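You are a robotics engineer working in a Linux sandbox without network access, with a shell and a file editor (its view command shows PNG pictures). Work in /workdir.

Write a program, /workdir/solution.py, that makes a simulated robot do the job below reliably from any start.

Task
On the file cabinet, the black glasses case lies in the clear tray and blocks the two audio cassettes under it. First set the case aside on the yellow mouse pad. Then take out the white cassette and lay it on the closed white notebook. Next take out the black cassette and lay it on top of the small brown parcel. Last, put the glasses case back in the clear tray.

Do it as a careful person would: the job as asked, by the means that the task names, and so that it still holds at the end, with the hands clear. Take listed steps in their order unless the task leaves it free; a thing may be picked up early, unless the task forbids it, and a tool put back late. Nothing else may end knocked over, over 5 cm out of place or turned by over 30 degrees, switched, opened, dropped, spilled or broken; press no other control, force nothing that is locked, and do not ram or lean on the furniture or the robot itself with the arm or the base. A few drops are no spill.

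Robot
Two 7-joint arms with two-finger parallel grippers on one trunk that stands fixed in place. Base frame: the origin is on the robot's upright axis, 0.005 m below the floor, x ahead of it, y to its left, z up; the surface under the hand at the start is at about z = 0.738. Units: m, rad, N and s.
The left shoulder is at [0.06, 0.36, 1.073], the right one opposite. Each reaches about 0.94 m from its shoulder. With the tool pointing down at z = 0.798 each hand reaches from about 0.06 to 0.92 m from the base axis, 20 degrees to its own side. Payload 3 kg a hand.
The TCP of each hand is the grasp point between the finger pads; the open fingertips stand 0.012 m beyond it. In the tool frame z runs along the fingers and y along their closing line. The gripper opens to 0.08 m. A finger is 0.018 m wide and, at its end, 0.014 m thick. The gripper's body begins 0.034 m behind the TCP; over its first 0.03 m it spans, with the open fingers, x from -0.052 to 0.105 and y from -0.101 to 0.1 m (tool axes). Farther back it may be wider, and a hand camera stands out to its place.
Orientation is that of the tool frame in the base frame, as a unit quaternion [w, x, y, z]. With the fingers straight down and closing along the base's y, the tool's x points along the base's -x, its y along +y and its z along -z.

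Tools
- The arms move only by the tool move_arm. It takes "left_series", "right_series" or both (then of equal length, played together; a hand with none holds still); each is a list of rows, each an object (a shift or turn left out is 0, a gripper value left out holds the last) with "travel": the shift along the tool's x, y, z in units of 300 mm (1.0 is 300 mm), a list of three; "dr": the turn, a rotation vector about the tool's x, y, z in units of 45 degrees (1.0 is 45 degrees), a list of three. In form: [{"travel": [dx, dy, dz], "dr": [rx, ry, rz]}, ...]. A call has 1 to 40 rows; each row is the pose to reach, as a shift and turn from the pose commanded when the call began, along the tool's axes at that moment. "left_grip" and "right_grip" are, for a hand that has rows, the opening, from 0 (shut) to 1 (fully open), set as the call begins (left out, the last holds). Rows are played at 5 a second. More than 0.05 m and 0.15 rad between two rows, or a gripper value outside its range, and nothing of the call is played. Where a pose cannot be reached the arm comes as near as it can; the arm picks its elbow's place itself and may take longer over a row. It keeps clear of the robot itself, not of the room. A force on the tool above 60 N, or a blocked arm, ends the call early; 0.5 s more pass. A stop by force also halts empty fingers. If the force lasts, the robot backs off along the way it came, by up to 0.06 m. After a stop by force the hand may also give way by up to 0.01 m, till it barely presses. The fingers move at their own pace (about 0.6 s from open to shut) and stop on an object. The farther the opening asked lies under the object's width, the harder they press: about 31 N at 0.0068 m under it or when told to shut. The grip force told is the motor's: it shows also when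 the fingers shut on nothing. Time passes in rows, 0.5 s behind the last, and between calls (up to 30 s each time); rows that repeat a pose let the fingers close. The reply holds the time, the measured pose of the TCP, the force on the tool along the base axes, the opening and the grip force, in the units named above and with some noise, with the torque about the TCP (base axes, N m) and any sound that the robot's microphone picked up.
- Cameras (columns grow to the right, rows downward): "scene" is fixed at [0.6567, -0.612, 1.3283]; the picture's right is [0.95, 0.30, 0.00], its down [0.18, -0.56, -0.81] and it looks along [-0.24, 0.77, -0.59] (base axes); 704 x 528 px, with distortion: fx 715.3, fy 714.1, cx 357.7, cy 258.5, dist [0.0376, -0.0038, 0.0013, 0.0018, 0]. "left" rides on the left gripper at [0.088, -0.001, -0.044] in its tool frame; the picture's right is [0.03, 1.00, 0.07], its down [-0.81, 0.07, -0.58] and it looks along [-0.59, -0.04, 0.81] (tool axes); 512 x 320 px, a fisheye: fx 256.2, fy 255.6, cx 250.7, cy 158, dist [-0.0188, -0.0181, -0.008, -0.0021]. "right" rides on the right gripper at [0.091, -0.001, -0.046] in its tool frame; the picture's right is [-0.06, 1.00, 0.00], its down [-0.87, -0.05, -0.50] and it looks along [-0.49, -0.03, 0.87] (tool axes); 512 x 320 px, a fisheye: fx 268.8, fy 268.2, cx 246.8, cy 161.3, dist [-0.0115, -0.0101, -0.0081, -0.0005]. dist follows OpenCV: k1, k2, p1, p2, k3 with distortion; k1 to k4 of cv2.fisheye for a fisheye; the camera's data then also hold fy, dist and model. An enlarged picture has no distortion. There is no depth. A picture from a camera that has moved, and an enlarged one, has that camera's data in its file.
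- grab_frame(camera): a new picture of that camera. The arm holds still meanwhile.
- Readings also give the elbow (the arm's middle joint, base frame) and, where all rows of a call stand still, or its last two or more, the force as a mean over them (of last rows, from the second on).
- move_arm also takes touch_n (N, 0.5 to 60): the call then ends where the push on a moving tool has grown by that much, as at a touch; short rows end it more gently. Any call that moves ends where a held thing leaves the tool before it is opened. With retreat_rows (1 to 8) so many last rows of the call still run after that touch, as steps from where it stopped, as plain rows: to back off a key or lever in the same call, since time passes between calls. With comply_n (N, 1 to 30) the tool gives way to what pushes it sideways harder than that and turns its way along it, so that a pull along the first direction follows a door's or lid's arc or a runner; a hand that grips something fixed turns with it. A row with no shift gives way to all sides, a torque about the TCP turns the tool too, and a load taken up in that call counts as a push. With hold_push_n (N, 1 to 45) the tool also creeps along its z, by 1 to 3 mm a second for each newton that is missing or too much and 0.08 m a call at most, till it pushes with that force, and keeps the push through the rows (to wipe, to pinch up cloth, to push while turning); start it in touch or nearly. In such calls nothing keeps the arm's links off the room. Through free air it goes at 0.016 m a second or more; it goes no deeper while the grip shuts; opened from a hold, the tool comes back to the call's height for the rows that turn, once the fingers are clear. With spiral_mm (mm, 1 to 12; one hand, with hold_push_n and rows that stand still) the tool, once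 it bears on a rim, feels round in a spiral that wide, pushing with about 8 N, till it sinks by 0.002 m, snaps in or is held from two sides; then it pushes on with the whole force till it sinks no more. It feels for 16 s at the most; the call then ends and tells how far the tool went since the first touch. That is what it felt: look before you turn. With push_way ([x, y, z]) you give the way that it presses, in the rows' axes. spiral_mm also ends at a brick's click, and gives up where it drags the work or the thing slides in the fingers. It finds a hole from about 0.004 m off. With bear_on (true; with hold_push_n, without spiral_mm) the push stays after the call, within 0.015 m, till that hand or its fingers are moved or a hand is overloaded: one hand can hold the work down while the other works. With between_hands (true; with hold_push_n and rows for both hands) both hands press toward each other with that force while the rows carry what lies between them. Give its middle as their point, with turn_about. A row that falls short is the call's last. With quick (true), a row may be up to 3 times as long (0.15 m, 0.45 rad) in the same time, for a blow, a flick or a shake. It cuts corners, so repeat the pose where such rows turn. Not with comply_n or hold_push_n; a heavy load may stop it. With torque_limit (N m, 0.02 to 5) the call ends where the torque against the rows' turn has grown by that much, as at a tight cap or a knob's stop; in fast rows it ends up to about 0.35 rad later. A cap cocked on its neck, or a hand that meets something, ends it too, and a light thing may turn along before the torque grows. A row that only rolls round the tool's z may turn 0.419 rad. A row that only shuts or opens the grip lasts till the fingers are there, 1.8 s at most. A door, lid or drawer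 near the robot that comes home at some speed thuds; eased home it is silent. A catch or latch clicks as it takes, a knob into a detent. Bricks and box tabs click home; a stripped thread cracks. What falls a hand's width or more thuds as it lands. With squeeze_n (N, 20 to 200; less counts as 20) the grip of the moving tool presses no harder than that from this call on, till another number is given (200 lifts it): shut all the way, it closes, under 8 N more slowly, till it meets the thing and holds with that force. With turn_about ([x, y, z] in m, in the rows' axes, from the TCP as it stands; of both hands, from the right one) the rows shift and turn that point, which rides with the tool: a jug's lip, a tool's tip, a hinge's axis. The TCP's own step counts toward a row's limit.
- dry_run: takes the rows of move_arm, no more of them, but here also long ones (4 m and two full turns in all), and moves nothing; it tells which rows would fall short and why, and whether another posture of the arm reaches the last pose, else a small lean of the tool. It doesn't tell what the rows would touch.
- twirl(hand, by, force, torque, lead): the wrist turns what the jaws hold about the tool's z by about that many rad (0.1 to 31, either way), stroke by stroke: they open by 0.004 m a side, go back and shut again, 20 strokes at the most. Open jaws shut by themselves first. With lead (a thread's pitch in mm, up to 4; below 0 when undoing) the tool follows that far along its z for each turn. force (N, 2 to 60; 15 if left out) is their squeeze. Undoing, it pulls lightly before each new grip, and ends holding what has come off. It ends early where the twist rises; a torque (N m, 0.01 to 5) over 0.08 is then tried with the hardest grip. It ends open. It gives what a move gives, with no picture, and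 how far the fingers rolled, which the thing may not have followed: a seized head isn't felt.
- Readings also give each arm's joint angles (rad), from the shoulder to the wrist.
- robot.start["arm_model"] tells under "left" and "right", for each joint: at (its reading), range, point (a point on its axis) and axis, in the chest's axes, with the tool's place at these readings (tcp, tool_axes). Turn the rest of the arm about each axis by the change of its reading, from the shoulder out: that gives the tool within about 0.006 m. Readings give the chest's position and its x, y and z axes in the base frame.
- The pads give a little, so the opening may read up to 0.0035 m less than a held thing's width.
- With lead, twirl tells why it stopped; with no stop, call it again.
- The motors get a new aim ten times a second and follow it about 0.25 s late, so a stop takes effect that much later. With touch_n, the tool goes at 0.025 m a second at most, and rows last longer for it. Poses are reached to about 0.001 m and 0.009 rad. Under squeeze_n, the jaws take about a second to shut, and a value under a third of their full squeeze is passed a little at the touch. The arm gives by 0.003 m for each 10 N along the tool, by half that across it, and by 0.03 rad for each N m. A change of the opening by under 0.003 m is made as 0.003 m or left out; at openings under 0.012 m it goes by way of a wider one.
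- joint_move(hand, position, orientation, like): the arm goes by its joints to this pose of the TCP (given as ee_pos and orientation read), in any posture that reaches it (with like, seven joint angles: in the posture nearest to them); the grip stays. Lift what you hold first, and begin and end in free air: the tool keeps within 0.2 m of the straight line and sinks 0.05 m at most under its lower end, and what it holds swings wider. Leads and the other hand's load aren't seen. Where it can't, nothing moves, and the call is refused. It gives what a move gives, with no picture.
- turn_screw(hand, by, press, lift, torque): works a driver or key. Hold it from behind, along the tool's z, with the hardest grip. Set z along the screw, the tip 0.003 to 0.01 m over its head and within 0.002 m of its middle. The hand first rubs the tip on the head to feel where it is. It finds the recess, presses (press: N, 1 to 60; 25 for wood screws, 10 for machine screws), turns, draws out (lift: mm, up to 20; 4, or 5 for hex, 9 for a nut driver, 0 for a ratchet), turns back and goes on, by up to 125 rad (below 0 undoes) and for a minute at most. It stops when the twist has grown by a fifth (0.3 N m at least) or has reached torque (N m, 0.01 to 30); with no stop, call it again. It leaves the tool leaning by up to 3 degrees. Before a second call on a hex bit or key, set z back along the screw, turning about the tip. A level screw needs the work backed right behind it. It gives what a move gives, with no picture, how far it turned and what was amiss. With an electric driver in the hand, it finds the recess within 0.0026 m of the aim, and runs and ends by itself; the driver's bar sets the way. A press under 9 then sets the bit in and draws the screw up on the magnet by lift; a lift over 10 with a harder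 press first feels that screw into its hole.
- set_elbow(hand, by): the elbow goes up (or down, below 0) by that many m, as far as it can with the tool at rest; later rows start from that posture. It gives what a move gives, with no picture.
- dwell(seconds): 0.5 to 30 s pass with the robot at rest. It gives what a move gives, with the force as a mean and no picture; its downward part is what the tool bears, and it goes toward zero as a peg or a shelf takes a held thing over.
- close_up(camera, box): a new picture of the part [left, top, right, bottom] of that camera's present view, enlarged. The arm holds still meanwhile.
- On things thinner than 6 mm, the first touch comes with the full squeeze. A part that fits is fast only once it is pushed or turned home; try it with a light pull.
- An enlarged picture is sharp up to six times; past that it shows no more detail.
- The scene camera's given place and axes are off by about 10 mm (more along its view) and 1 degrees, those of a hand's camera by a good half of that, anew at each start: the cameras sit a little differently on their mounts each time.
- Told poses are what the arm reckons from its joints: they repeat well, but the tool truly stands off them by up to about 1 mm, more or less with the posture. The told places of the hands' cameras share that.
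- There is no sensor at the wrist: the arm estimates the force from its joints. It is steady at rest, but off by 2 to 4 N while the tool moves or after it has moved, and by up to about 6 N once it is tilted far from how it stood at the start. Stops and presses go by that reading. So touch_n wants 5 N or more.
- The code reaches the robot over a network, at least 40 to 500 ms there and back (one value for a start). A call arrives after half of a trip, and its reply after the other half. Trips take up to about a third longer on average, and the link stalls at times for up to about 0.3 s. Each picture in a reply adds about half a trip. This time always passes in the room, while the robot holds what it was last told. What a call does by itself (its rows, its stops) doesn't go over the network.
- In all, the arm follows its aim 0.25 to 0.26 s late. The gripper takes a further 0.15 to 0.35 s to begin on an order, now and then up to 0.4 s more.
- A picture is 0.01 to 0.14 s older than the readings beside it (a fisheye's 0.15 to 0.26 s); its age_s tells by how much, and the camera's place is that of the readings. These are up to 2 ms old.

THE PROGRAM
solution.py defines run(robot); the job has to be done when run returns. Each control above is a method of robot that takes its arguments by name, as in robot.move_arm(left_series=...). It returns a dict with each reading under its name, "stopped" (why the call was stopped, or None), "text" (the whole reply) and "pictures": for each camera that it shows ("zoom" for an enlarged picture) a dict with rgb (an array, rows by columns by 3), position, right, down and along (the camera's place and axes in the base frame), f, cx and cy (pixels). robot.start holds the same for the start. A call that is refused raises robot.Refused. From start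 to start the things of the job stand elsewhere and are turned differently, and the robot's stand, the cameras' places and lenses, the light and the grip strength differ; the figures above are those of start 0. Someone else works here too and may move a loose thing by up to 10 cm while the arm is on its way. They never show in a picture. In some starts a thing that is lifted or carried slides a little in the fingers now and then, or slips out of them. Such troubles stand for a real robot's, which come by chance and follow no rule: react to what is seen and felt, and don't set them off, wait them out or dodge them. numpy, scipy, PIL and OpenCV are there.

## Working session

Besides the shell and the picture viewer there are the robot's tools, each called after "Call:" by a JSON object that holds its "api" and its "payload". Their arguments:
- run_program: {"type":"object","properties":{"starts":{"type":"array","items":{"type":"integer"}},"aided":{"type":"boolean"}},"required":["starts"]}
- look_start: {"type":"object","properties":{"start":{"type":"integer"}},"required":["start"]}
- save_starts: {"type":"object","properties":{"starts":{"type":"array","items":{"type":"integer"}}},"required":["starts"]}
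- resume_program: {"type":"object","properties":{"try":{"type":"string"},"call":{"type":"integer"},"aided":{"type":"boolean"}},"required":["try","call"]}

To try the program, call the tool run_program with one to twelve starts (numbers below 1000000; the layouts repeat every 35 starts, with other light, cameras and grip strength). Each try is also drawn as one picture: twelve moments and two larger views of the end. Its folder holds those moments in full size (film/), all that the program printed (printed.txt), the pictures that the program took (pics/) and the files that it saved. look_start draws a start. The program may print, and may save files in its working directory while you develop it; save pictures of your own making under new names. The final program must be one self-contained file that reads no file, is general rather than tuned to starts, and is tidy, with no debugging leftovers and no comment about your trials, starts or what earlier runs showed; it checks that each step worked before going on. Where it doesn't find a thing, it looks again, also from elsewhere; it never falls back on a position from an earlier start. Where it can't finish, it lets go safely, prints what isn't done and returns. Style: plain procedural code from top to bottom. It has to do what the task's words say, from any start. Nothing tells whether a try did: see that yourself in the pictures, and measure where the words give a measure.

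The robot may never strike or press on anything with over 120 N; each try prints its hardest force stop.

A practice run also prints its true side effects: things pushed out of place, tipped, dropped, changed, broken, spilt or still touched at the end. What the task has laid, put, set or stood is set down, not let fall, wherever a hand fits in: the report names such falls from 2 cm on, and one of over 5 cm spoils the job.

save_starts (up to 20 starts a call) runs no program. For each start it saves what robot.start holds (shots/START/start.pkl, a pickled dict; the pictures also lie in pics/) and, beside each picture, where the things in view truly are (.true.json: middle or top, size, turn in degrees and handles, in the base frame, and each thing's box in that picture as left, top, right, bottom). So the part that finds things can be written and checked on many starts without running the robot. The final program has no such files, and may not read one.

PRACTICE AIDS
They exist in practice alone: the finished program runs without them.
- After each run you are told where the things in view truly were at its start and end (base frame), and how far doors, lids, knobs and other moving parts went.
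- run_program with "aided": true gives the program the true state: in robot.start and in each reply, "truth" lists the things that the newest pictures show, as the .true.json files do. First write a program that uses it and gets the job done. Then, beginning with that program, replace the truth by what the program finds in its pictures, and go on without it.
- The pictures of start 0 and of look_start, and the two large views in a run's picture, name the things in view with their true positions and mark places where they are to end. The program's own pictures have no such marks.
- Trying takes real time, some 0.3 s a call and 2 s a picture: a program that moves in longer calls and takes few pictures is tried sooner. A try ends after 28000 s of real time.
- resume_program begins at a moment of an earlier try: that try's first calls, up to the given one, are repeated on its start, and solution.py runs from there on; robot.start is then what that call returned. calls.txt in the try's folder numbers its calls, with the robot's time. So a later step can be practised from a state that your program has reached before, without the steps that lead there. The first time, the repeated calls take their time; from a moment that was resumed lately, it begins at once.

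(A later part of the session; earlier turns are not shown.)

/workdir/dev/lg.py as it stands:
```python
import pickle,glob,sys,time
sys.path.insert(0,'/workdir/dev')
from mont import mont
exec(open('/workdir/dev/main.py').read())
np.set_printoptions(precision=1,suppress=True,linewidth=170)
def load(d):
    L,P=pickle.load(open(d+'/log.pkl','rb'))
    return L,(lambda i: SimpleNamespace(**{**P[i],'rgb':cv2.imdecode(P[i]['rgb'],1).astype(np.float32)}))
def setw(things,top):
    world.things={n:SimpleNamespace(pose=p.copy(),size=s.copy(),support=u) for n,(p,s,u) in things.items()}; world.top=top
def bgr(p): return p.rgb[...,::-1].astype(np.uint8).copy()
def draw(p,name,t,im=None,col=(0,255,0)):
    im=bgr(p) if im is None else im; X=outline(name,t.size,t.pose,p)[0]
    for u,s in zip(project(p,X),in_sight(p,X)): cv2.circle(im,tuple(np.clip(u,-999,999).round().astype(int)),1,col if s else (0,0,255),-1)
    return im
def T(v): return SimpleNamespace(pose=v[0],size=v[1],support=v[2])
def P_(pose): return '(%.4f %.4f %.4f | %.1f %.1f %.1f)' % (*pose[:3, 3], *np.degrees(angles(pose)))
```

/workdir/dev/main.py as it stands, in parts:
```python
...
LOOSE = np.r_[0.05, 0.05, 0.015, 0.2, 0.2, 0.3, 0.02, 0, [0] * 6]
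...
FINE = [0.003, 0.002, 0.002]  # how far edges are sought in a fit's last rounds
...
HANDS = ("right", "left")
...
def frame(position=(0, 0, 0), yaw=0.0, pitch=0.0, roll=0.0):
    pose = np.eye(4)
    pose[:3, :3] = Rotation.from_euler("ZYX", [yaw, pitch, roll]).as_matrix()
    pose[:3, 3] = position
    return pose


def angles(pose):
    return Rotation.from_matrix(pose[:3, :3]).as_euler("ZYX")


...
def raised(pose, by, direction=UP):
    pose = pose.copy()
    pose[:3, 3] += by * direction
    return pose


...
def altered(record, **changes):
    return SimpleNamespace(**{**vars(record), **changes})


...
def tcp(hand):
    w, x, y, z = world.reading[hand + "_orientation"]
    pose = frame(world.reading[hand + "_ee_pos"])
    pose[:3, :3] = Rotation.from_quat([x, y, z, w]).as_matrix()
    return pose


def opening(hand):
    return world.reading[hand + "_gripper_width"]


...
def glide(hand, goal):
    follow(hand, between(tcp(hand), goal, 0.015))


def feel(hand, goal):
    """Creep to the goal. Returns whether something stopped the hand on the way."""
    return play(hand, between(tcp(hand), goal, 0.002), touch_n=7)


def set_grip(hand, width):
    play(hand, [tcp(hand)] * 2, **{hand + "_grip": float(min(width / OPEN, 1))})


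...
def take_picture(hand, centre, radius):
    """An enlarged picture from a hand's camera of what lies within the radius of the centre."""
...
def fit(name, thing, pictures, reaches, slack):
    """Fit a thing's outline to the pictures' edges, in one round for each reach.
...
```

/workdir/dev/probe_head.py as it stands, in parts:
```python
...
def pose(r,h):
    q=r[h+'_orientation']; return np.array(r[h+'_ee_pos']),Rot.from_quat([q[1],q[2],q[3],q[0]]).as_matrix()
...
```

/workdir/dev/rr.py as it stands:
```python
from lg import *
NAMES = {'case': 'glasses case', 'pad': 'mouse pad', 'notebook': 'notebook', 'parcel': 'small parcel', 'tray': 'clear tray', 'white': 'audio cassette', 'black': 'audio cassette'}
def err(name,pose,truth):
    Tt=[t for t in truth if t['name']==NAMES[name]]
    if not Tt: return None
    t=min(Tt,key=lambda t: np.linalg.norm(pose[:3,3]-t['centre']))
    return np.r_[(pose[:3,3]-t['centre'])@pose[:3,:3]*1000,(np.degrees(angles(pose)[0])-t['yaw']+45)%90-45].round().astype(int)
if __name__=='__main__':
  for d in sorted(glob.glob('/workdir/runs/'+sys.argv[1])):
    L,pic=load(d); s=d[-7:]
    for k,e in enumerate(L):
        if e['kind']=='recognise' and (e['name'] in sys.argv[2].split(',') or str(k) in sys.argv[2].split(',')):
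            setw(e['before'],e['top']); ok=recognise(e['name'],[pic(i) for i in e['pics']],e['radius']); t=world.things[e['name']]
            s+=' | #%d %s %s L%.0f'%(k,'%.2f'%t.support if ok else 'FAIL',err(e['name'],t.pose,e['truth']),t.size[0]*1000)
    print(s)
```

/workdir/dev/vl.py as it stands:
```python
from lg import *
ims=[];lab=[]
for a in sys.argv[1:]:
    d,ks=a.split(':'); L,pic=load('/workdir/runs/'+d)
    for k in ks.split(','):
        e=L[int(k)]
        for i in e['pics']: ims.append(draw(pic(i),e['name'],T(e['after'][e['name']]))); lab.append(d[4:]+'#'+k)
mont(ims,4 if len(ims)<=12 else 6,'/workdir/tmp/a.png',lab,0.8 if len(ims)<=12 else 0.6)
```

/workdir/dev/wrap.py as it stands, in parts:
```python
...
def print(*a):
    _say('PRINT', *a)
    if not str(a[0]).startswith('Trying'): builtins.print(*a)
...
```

View /workdir/tmp/a.png

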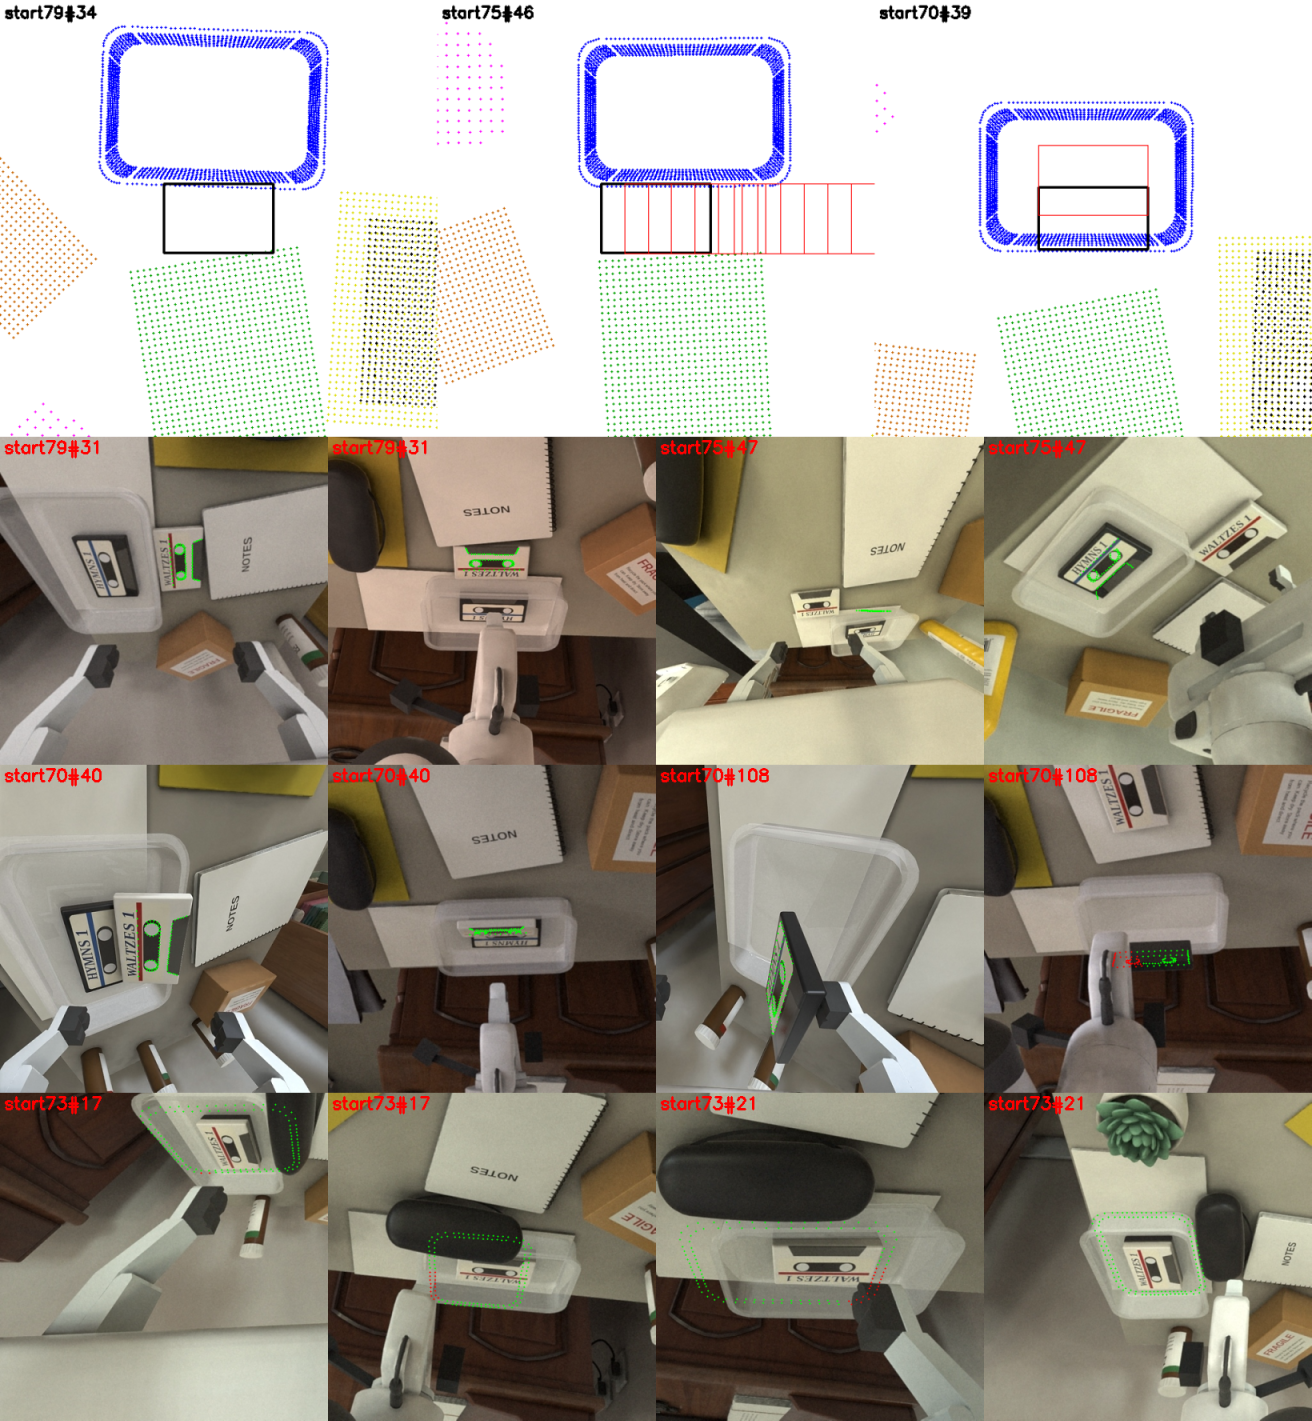

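```bash
cd /workdir/dev; python vl.py 023_start76:15,19,21,22; grep -h "see#.* tray 0.*ERR" ../runs/01[6-9]*/trace.txt ../runs/02*/trace.txt | python -c "
import sys,re,collections
G=collections.Counter();B=collections.Counter()
for l in sys.stdin:
    s=l.split()[3]; e=[int(x) for x in re.search(r'ERR \[(.*?)\]',l).group(1).split()]
    (B if max(map(abs,e))>6 else G)[s]+=1
print(sorted(G.items()));print(sorted(B.items()))"; grep -h "tray FAILED" ../runs/01[6-9]*/trace.txt ../runs/02*/trace.txt | wc -l; grep -h "aim#.*w 0.0" ../runs/01[16-9]*/trace.txt ../runs/02*/trace.txt | awk '{print $3}' | sort -n | head -12 | tr '\n' ' '
```

```text
[('0.71', 6), ('0.72', 6), ('0.73', 7), ('0.74', 11), ('0.75', 10), ('0.76', 12), ('0.77', 33), ('0.78', 23), ('0.79', 20), ('0.80', 20), ('0.81', 28), ('0.82', 20), ('0.83', 20), ('0.84', 18), ('0.85', 23), ('0.86', 18), ('0.87', 24), ('0.88', 15), ('0.89', 15), ('0.90', 7), ('0.91', 1), ('0.92', 1), ('0.93', 1)]
[('0.66', 1), ('0.67', 4), ('0.68', 1), ('0.72', 1), ('0.74', 1), ('0.84', 1), ('0.86', 1)]
0
0.65 0.67 0.67 0.68 0.69 0.70 0.71 0.71 0.72 0.72 0.72 0.72 
```

View /workdir/tmp/a.png

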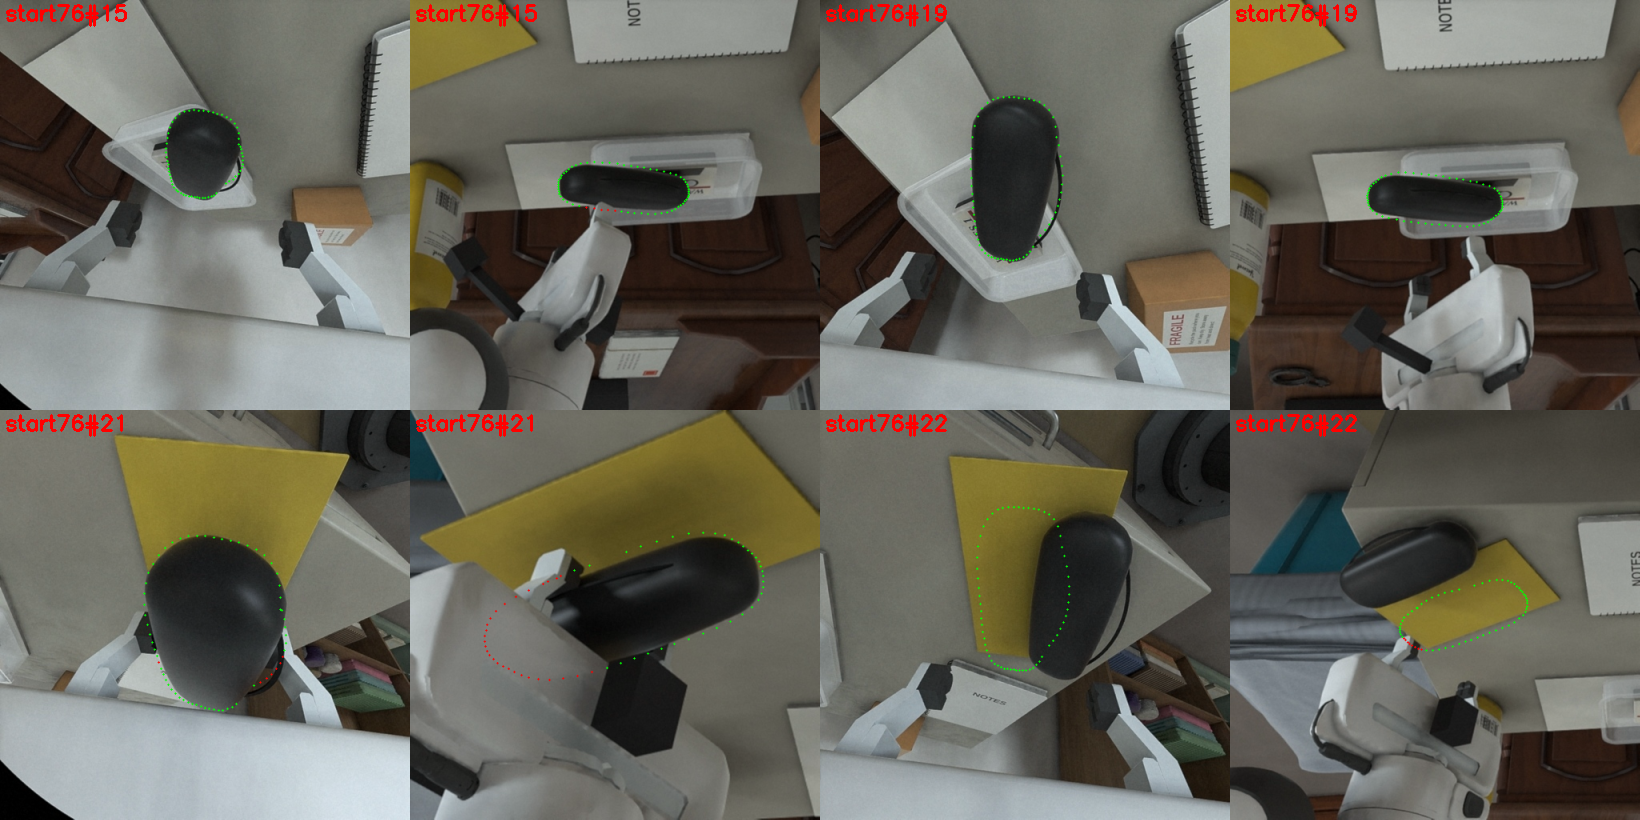

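```bash
cd /workdir/dev; grep -h "grip 0.* of 0.0[56]" ../runs/01[0167]*/trace.txt ../runs/023*/trace.txt | grep -v "of 0.0640" | awk '{printf "%d ", ($3-$5)*1000}'; echo; sed -n '115,128p' ../runs/023_start76/calls.txt | tr '\n' ';'
cat > x5.py <<'E'
RESUME=('023_start76',18)
def experiment():
    hand='right'; c=tcp(hand)[:3,3].copy(); ims=[]
    def snap(tag):
        ims.append(np.vstack([cv2.resize(take_picture(h,tcp(hand)[:3,3] if h==hand else c,0.085).rgb.astype(np.uint8),(380,380)) for h in HANDS]))
        print(tag,opening(hand),[(np.round(t['centre'],3).tolist(),t.get('tilt')) for t in _R.truth if t['name']=='glasses case'])
    y=frame(yaw=np.radians(-108.1))[:3,1]
    snap('held'); set_grip(hand,0.0591+0.0085+0.009); snap('open'); glide(hand,raised(tcp(hand),0.0042,-y)); snap('side'); glide(hand,raised(tcp(hand),0.02)); snap('up')
    cv2.imwrite('seq.png',np.hstack(ims)[...,::-1])
E
cat main.py wrap.py x5.py > ../solution.py; grep -n "220.0 s" ../runs/023_start76/calls.txt
```

```text
9 9 5 -2 7 7 7 8 7 8 7 8 7 7 7 7 7 9 8 8 8 8 8 8 8 8 5 5 6 6 6 7 8 7 6 7 6 -2 -1 6 6 6 6 7 5 7 8 9 8 7 7 6 7 6 7 6 6 6 5 8 8 0 8 7 7 7 7 6 6 6 8 -2 5 7 0 8 6 8 6 7 8 8 10 8 8 8 8 8 -1 0 7 6 8 -1 9 8 
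115 206.0 s move_arm;116 211.0 s move_arm;117 211.4 s close_up;118 211.9 s close_up;119 212.6 s close_up;120 213.2 s close_up;121 214.9 s move_arm;122 216.2 s move_arm;123 220.0 s move_arm;124 221.6 s move_arm;125 223.1 s move_arm;126 225.5 s move_arm;127 225.9 s close_up;128 226.4 s close_up;123:123 220.0 s move_arm
```

Call:
{"api": "resume_program", "payload": {"try": "023_start76", "call": 123, "aided": true}}

```text
start 76: the program ran to its end; ended at 230 s after 13 calls; force stops 0; side effects: glasses case is still touched; picture: runs/024_start76/film.png
truly, at the start (base frame, m): glasses case middle [0.861, -0.055, 0.787], turned -133.0 degrees; mouse pad middle [0.524, -0.075, 0.739], turned 72.0 degrees; audio cassette middle [0.861, -0.055, 0.762], turned -133.0 degrees; notebook middle [0.661, 0.136, 0.744], turned 138.0 degrees; audio cassette middle [0.861, -0.055, 0.751], turned -133.0 degrees; small parcel middle [0.893, 0.202, 0.768], turned -143.0 degrees; clear tray middle [0.861, -0.056, 0.761], turned -43.0 degrees; junior shampoo bottle flip lid middle [0.674, -0.257, 0.938], turned to -0.0 degrees (shut 0.0, open 150.0); junior shampoo bottle middle [0.674, -0.257, 0.835], turned -18.0 degrees; writing pad middle [0.836, -0.1, 0.74], turned -43.0 degrees
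truly, at the end (base frame, m): glasses case middle [0.512, -0.071, 0.767], turned -108.0 degrees; mouse pad middle [0.524, -0.075, 0.739], turned 72.0 degrees; audio cassette middle [0.861, -0.055, 0.762], turned -133.0 degrees; notebook middle [0.661, 0.136, 0.744], turned 138.0 degrees; audio cassette middle [0.861, -0.055, 0.751], turned -133.0 degrees; small parcel middle [0.893, 0.202, 0.768], turned -143.0 degrees; clear tray middle [0.861, -0.056, 0.761], turned -43.0 degrees; junior shampoo bottle middle [0.674, -0.257, 0.835], turned -18.0 degrees; junior shampoo bottle flip lid middle [0.674, -0.257, 0.938], turned to -0.0 degrees (shut 0.0, open 150.0); writing pad middle [0.836, -0.1, 0.74], turned -43.0 degrees; file cabinet top drawer top [0.762, 0.036, 0.738], turned -133.0 degrees
truly, parts that move: junior shampoo bottle flip lid turns from 0 (shut) to 150 (open) degrees: -0 at the start, -0 to -0 on the way, -0 at the end
held 0.0591 [([0.525, -0.075, 0.763], 10)]
open 0.0769 [([0.519, -0.073, 0.762], 5)]
side 0.0769 [([0.515, -0.072, 0.762], 5)]
up 0.0769 [([0.512, -0.071, 0.767], 30)]
```

View /workdir/runs/024_start76/seq.png

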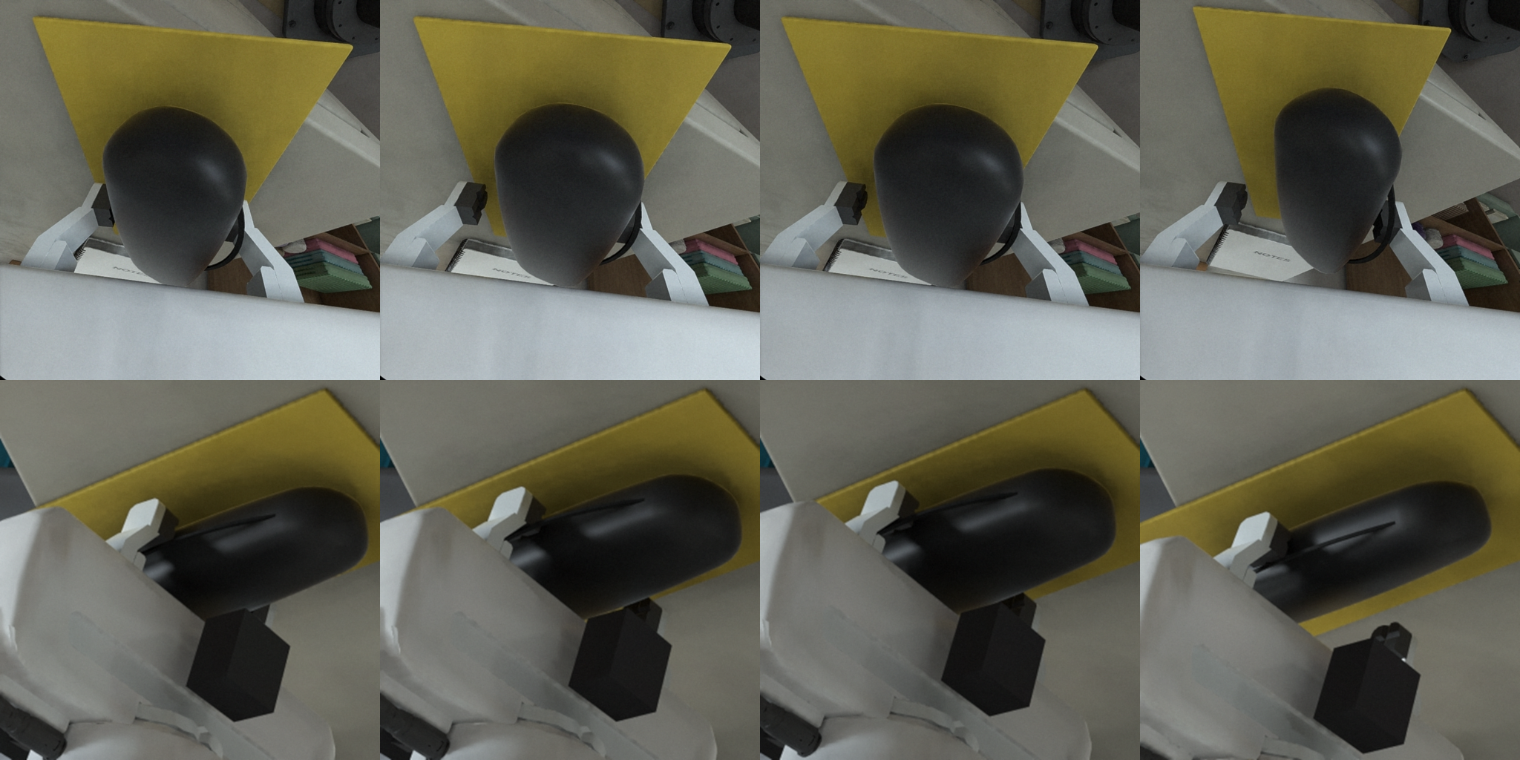

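```bash
cd /workdir/dev; cat > cg.py <<'E'
from rr import *
import re
rows=[]
for d in sorted(glob.glob('/workdir/runs/01[0167]*')+glob.glob('/workdir/runs/023*')):
    L,pic=load(d); lines=open(d+'/trace.txt').read().split('\n'); last=None
    for i,l in enumerate(lines):
        m=re.search(r'see#(\d+) case',l)
        if m: last=int(m.group(1))
        m=re.search(r'grip (\S+) of (\S+)',l)
        if m and m.group(2)!='0.0640':
            e=L[last]; t=T(e['after']['case']); P=[pic(j) for j in e['pics']]
            r=max((fit('case',altered(t,pose=t.pose@frame(roll=a)),P,[0.004]+FINE,LOOSE)[0] for a in (0,)),key=lambda f:f.support); r=fit('case',r,P,FINE,LOOSE)[0]
            tl=[u.get('tilt') for u in e['truth'] if u['name']=='glasses case']
            nxt=next((x for x in lines[i:] if 'DROP' in x or 'again' in x or re.search(r'see#\d+ case',x)),'')
            rows.append((round(np.degrees(angles(r.pose)[2])),tl[0] if tl else -1,round(np.degrees(angles(r.pose)[1])),round(1000*(float(m.group(1))-float(m.group(2)))),'M' if 'MOVED' in nxt or 'FAILED' in nxt else ''))
print(' '.join('%d/%s/p%d:%d%s'%r for r in sorted(rows)))
E
python cg.py
```

```text
-38/36/p-7:6 -17/11/p-2:6 -15/13/p-9:-1M -12/0/p0:10 -10/0/p-1:9 -10/1/p0:7 -10/1/p1:7 -9/0/p-1:8 -9/0/p0:8 -9/1/p0:8 -9/1/p1:7 -9/3/p3:8 -8/0/p-1:-2 -8/0/p-1:7 -8/0/p0:-3 -8/0/p0:6 -8/0/p0:6 -8/0/p0:6 -8/0/p0:6 -8/0/p0:7 -8/0/p0:7 -8/0/p0:7 -8/0/p0:7 -8/0/p0:7 -8/0/p0:8 -8/0/p0:8 -8/0/p0:8 -8/1/p0:6 -8/1/p0:6 -8/1/p0:7 -8/1/p0:7 -8/1/p0:7 -8/1/p0:8 -8/1/p0:9 -8/1/p0:9 -8/1/p0:9 -8/1/p1:8 -8/1/p1:8 -8/2/p0:8 -7/0/p-1:7 -7/0/p-1:7 -7/0/p-1:7 -7/0/p-1:7 -7/0/p-1:8 -7/0/p-1:8 -7/0/p0:-2 -7/0/p0:-2 -7/0/p0:-2 -7/0/p0:6 -7/0/p0:8 -7/0/p0:8 -7/0/p0:8 -7/1/p0:8 -7/1/p0:9 -7/1/p0:9 -7/1/p0:9 -7/1/p1:6 -7/1/p1:8 -7/3/p-4:8 -7/4/p-4:7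 -7/5/p4:8 -7/20/p-19:7 -7/20/p-19:9 -6/0/p-1:8 -6/0/p0:6 -6/0/p0:6 -6/0/p0:7 -6/0/p0:8 -6/0/p0:8 -6/0/p0:8 -6/0/p0:9 -6/0/p0:9 -6/0/p0:9 -6/0/p0:9 -6/0/p0:9 -6/0/p0:9 -6/0/p0:9 -6/1/p0:7 -6/2/p-1:-1 -6/4/p-3:6 -5/0/p-1:9 -5/0/p0:9 -5/0/p1:-2 -4/0/p1:7 -4/19/p-19:7 -3/0/p-1:8 -1/0/p-2:7 1/0/p0:10 3/9/p-3:6 3/42/p37:8 5/15/p1:0 7/15/p0:9 8/15/p0:8 8/15/p0:8 8/15/p1:6 8/25/p19:5
```

```bash
cd /workdir/dev; cat > x5.py <<'E'
RESUME=('023_start76',18)
def experiment():
    hand='right'; c=tcp(hand)[:3,3].copy()
    def snap(tag):
        take_picture('left',c,0.085)
        print(tag,opening(hand),tcp(hand)[2,3],[(np.round(t['centre'],3).tolist(),t.get('tilt')) for t in _R.truth if t['name']=='glasses case'])
    y=frame(yaw=np.radians(-108.1))[:3,1]
    set_grip(hand,0.0591+0.006); snap('loose'); feel(hand,raised(tcp(hand),-0.008)); snap('dip'); set_grip(hand,0.0591+0.0085+0.005); glide(hand,raised(tcp(hand),0.0042,-y)); snap('side'); glide(hand,raised(tcp(hand),0.02)); snap('up'); glide(hand,raised(tcp(hand),0.06)); snap('up')
E
cat main.py wrap.py x5.py > ../solution.py
```

```text
(no output)
```

Call:
{"api": "resume_program", "payload": {"try": "023_start76", "call": 123, "aided": true}}

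```text
start 76: the program ran to its end; ended at 234 s after 13 calls; force stops 0; side effects: none; picture: runs/025_start76/film.png
truly, at the start (base frame, m): glasses case middle [0.861, -0.055, 0.787], turned -133.0 degrees; mouse pad middle [0.524, -0.075, 0.739], turned 72.0 degrees; audio cassette middle [0.861, -0.055, 0.762], turned -133.0 degrees; notebook middle [0.661, 0.136, 0.744], turned 138.0 degrees; audio cassette middle [0.861, -0.055, 0.751], turned -133.0 degrees; small parcel middle [0.893, 0.202, 0.768], turned -143.0 degrees; clear tray middle [0.861, -0.056, 0.761], turned -43.0 degrees; junior shampoo bottle flip lid middle [0.674, -0.257, 0.938], turned to -0.0 degrees (shut 0.0, open 150.0); junior shampoo bottle middle [0.674, -0.257, 0.835], turned -18.0 degrees; writing pad middle [0.836, -0.1, 0.74], turned -43.0 degrees
truly, at the end (base frame, m): glasses case middle [0.525, -0.075, 0.76], turned -109.0 degrees; mouse pad middle [0.525, -0.075, 0.739], turned 72.0 degrees; audio cassette middle [0.861, -0.055, 0.762], turned -133.0 degrees; notebook middle [0.661, 0.136, 0.744], turned 138.0 degrees; audio cassette middle [0.861, -0.055, 0.751], turned -133.0 degrees; small parcel middle [0.893, 0.202, 0.768], turned -143.0 degrees; clear tray middle [0.861, -0.056, 0.761], turned -43.0 degrees; junior shampoo bottle middle [0.674, -0.257, 0.835], turned -18.0 degrees; junior shampoo bottle flip lid middle [0.674, -0.257, 0.938], turned to -0.0 degrees (shut 0.0, open 150.0); writing pad middle [0.836, -0.1, 0.74], turned -43.0 degrees; file cabinet top drawer top [0.762, 0.036, 0.738], turned -133.0 degrees
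truly, parts that move: junior shampoo bottle flip lid turns from 0 (shut) to 150 (open) degrees: -0 at the start, -0 to -0 on the way, -0 at the end
loose 0.065 0.7629 [([0.524, -0.075, 0.762], 6)]
dip 0.065 0.7541 [([0.524, -0.075, 0.76], 0)]
side 0.0729 0.7545 [([0.524, -0.075, 0.76], 0)]
up 0.0729 0.7747 [([0.525, -0.075, 0.76], 0)]
up 0.0729 0.8347 [([0.525, -0.075, 0.76], 0)]
```

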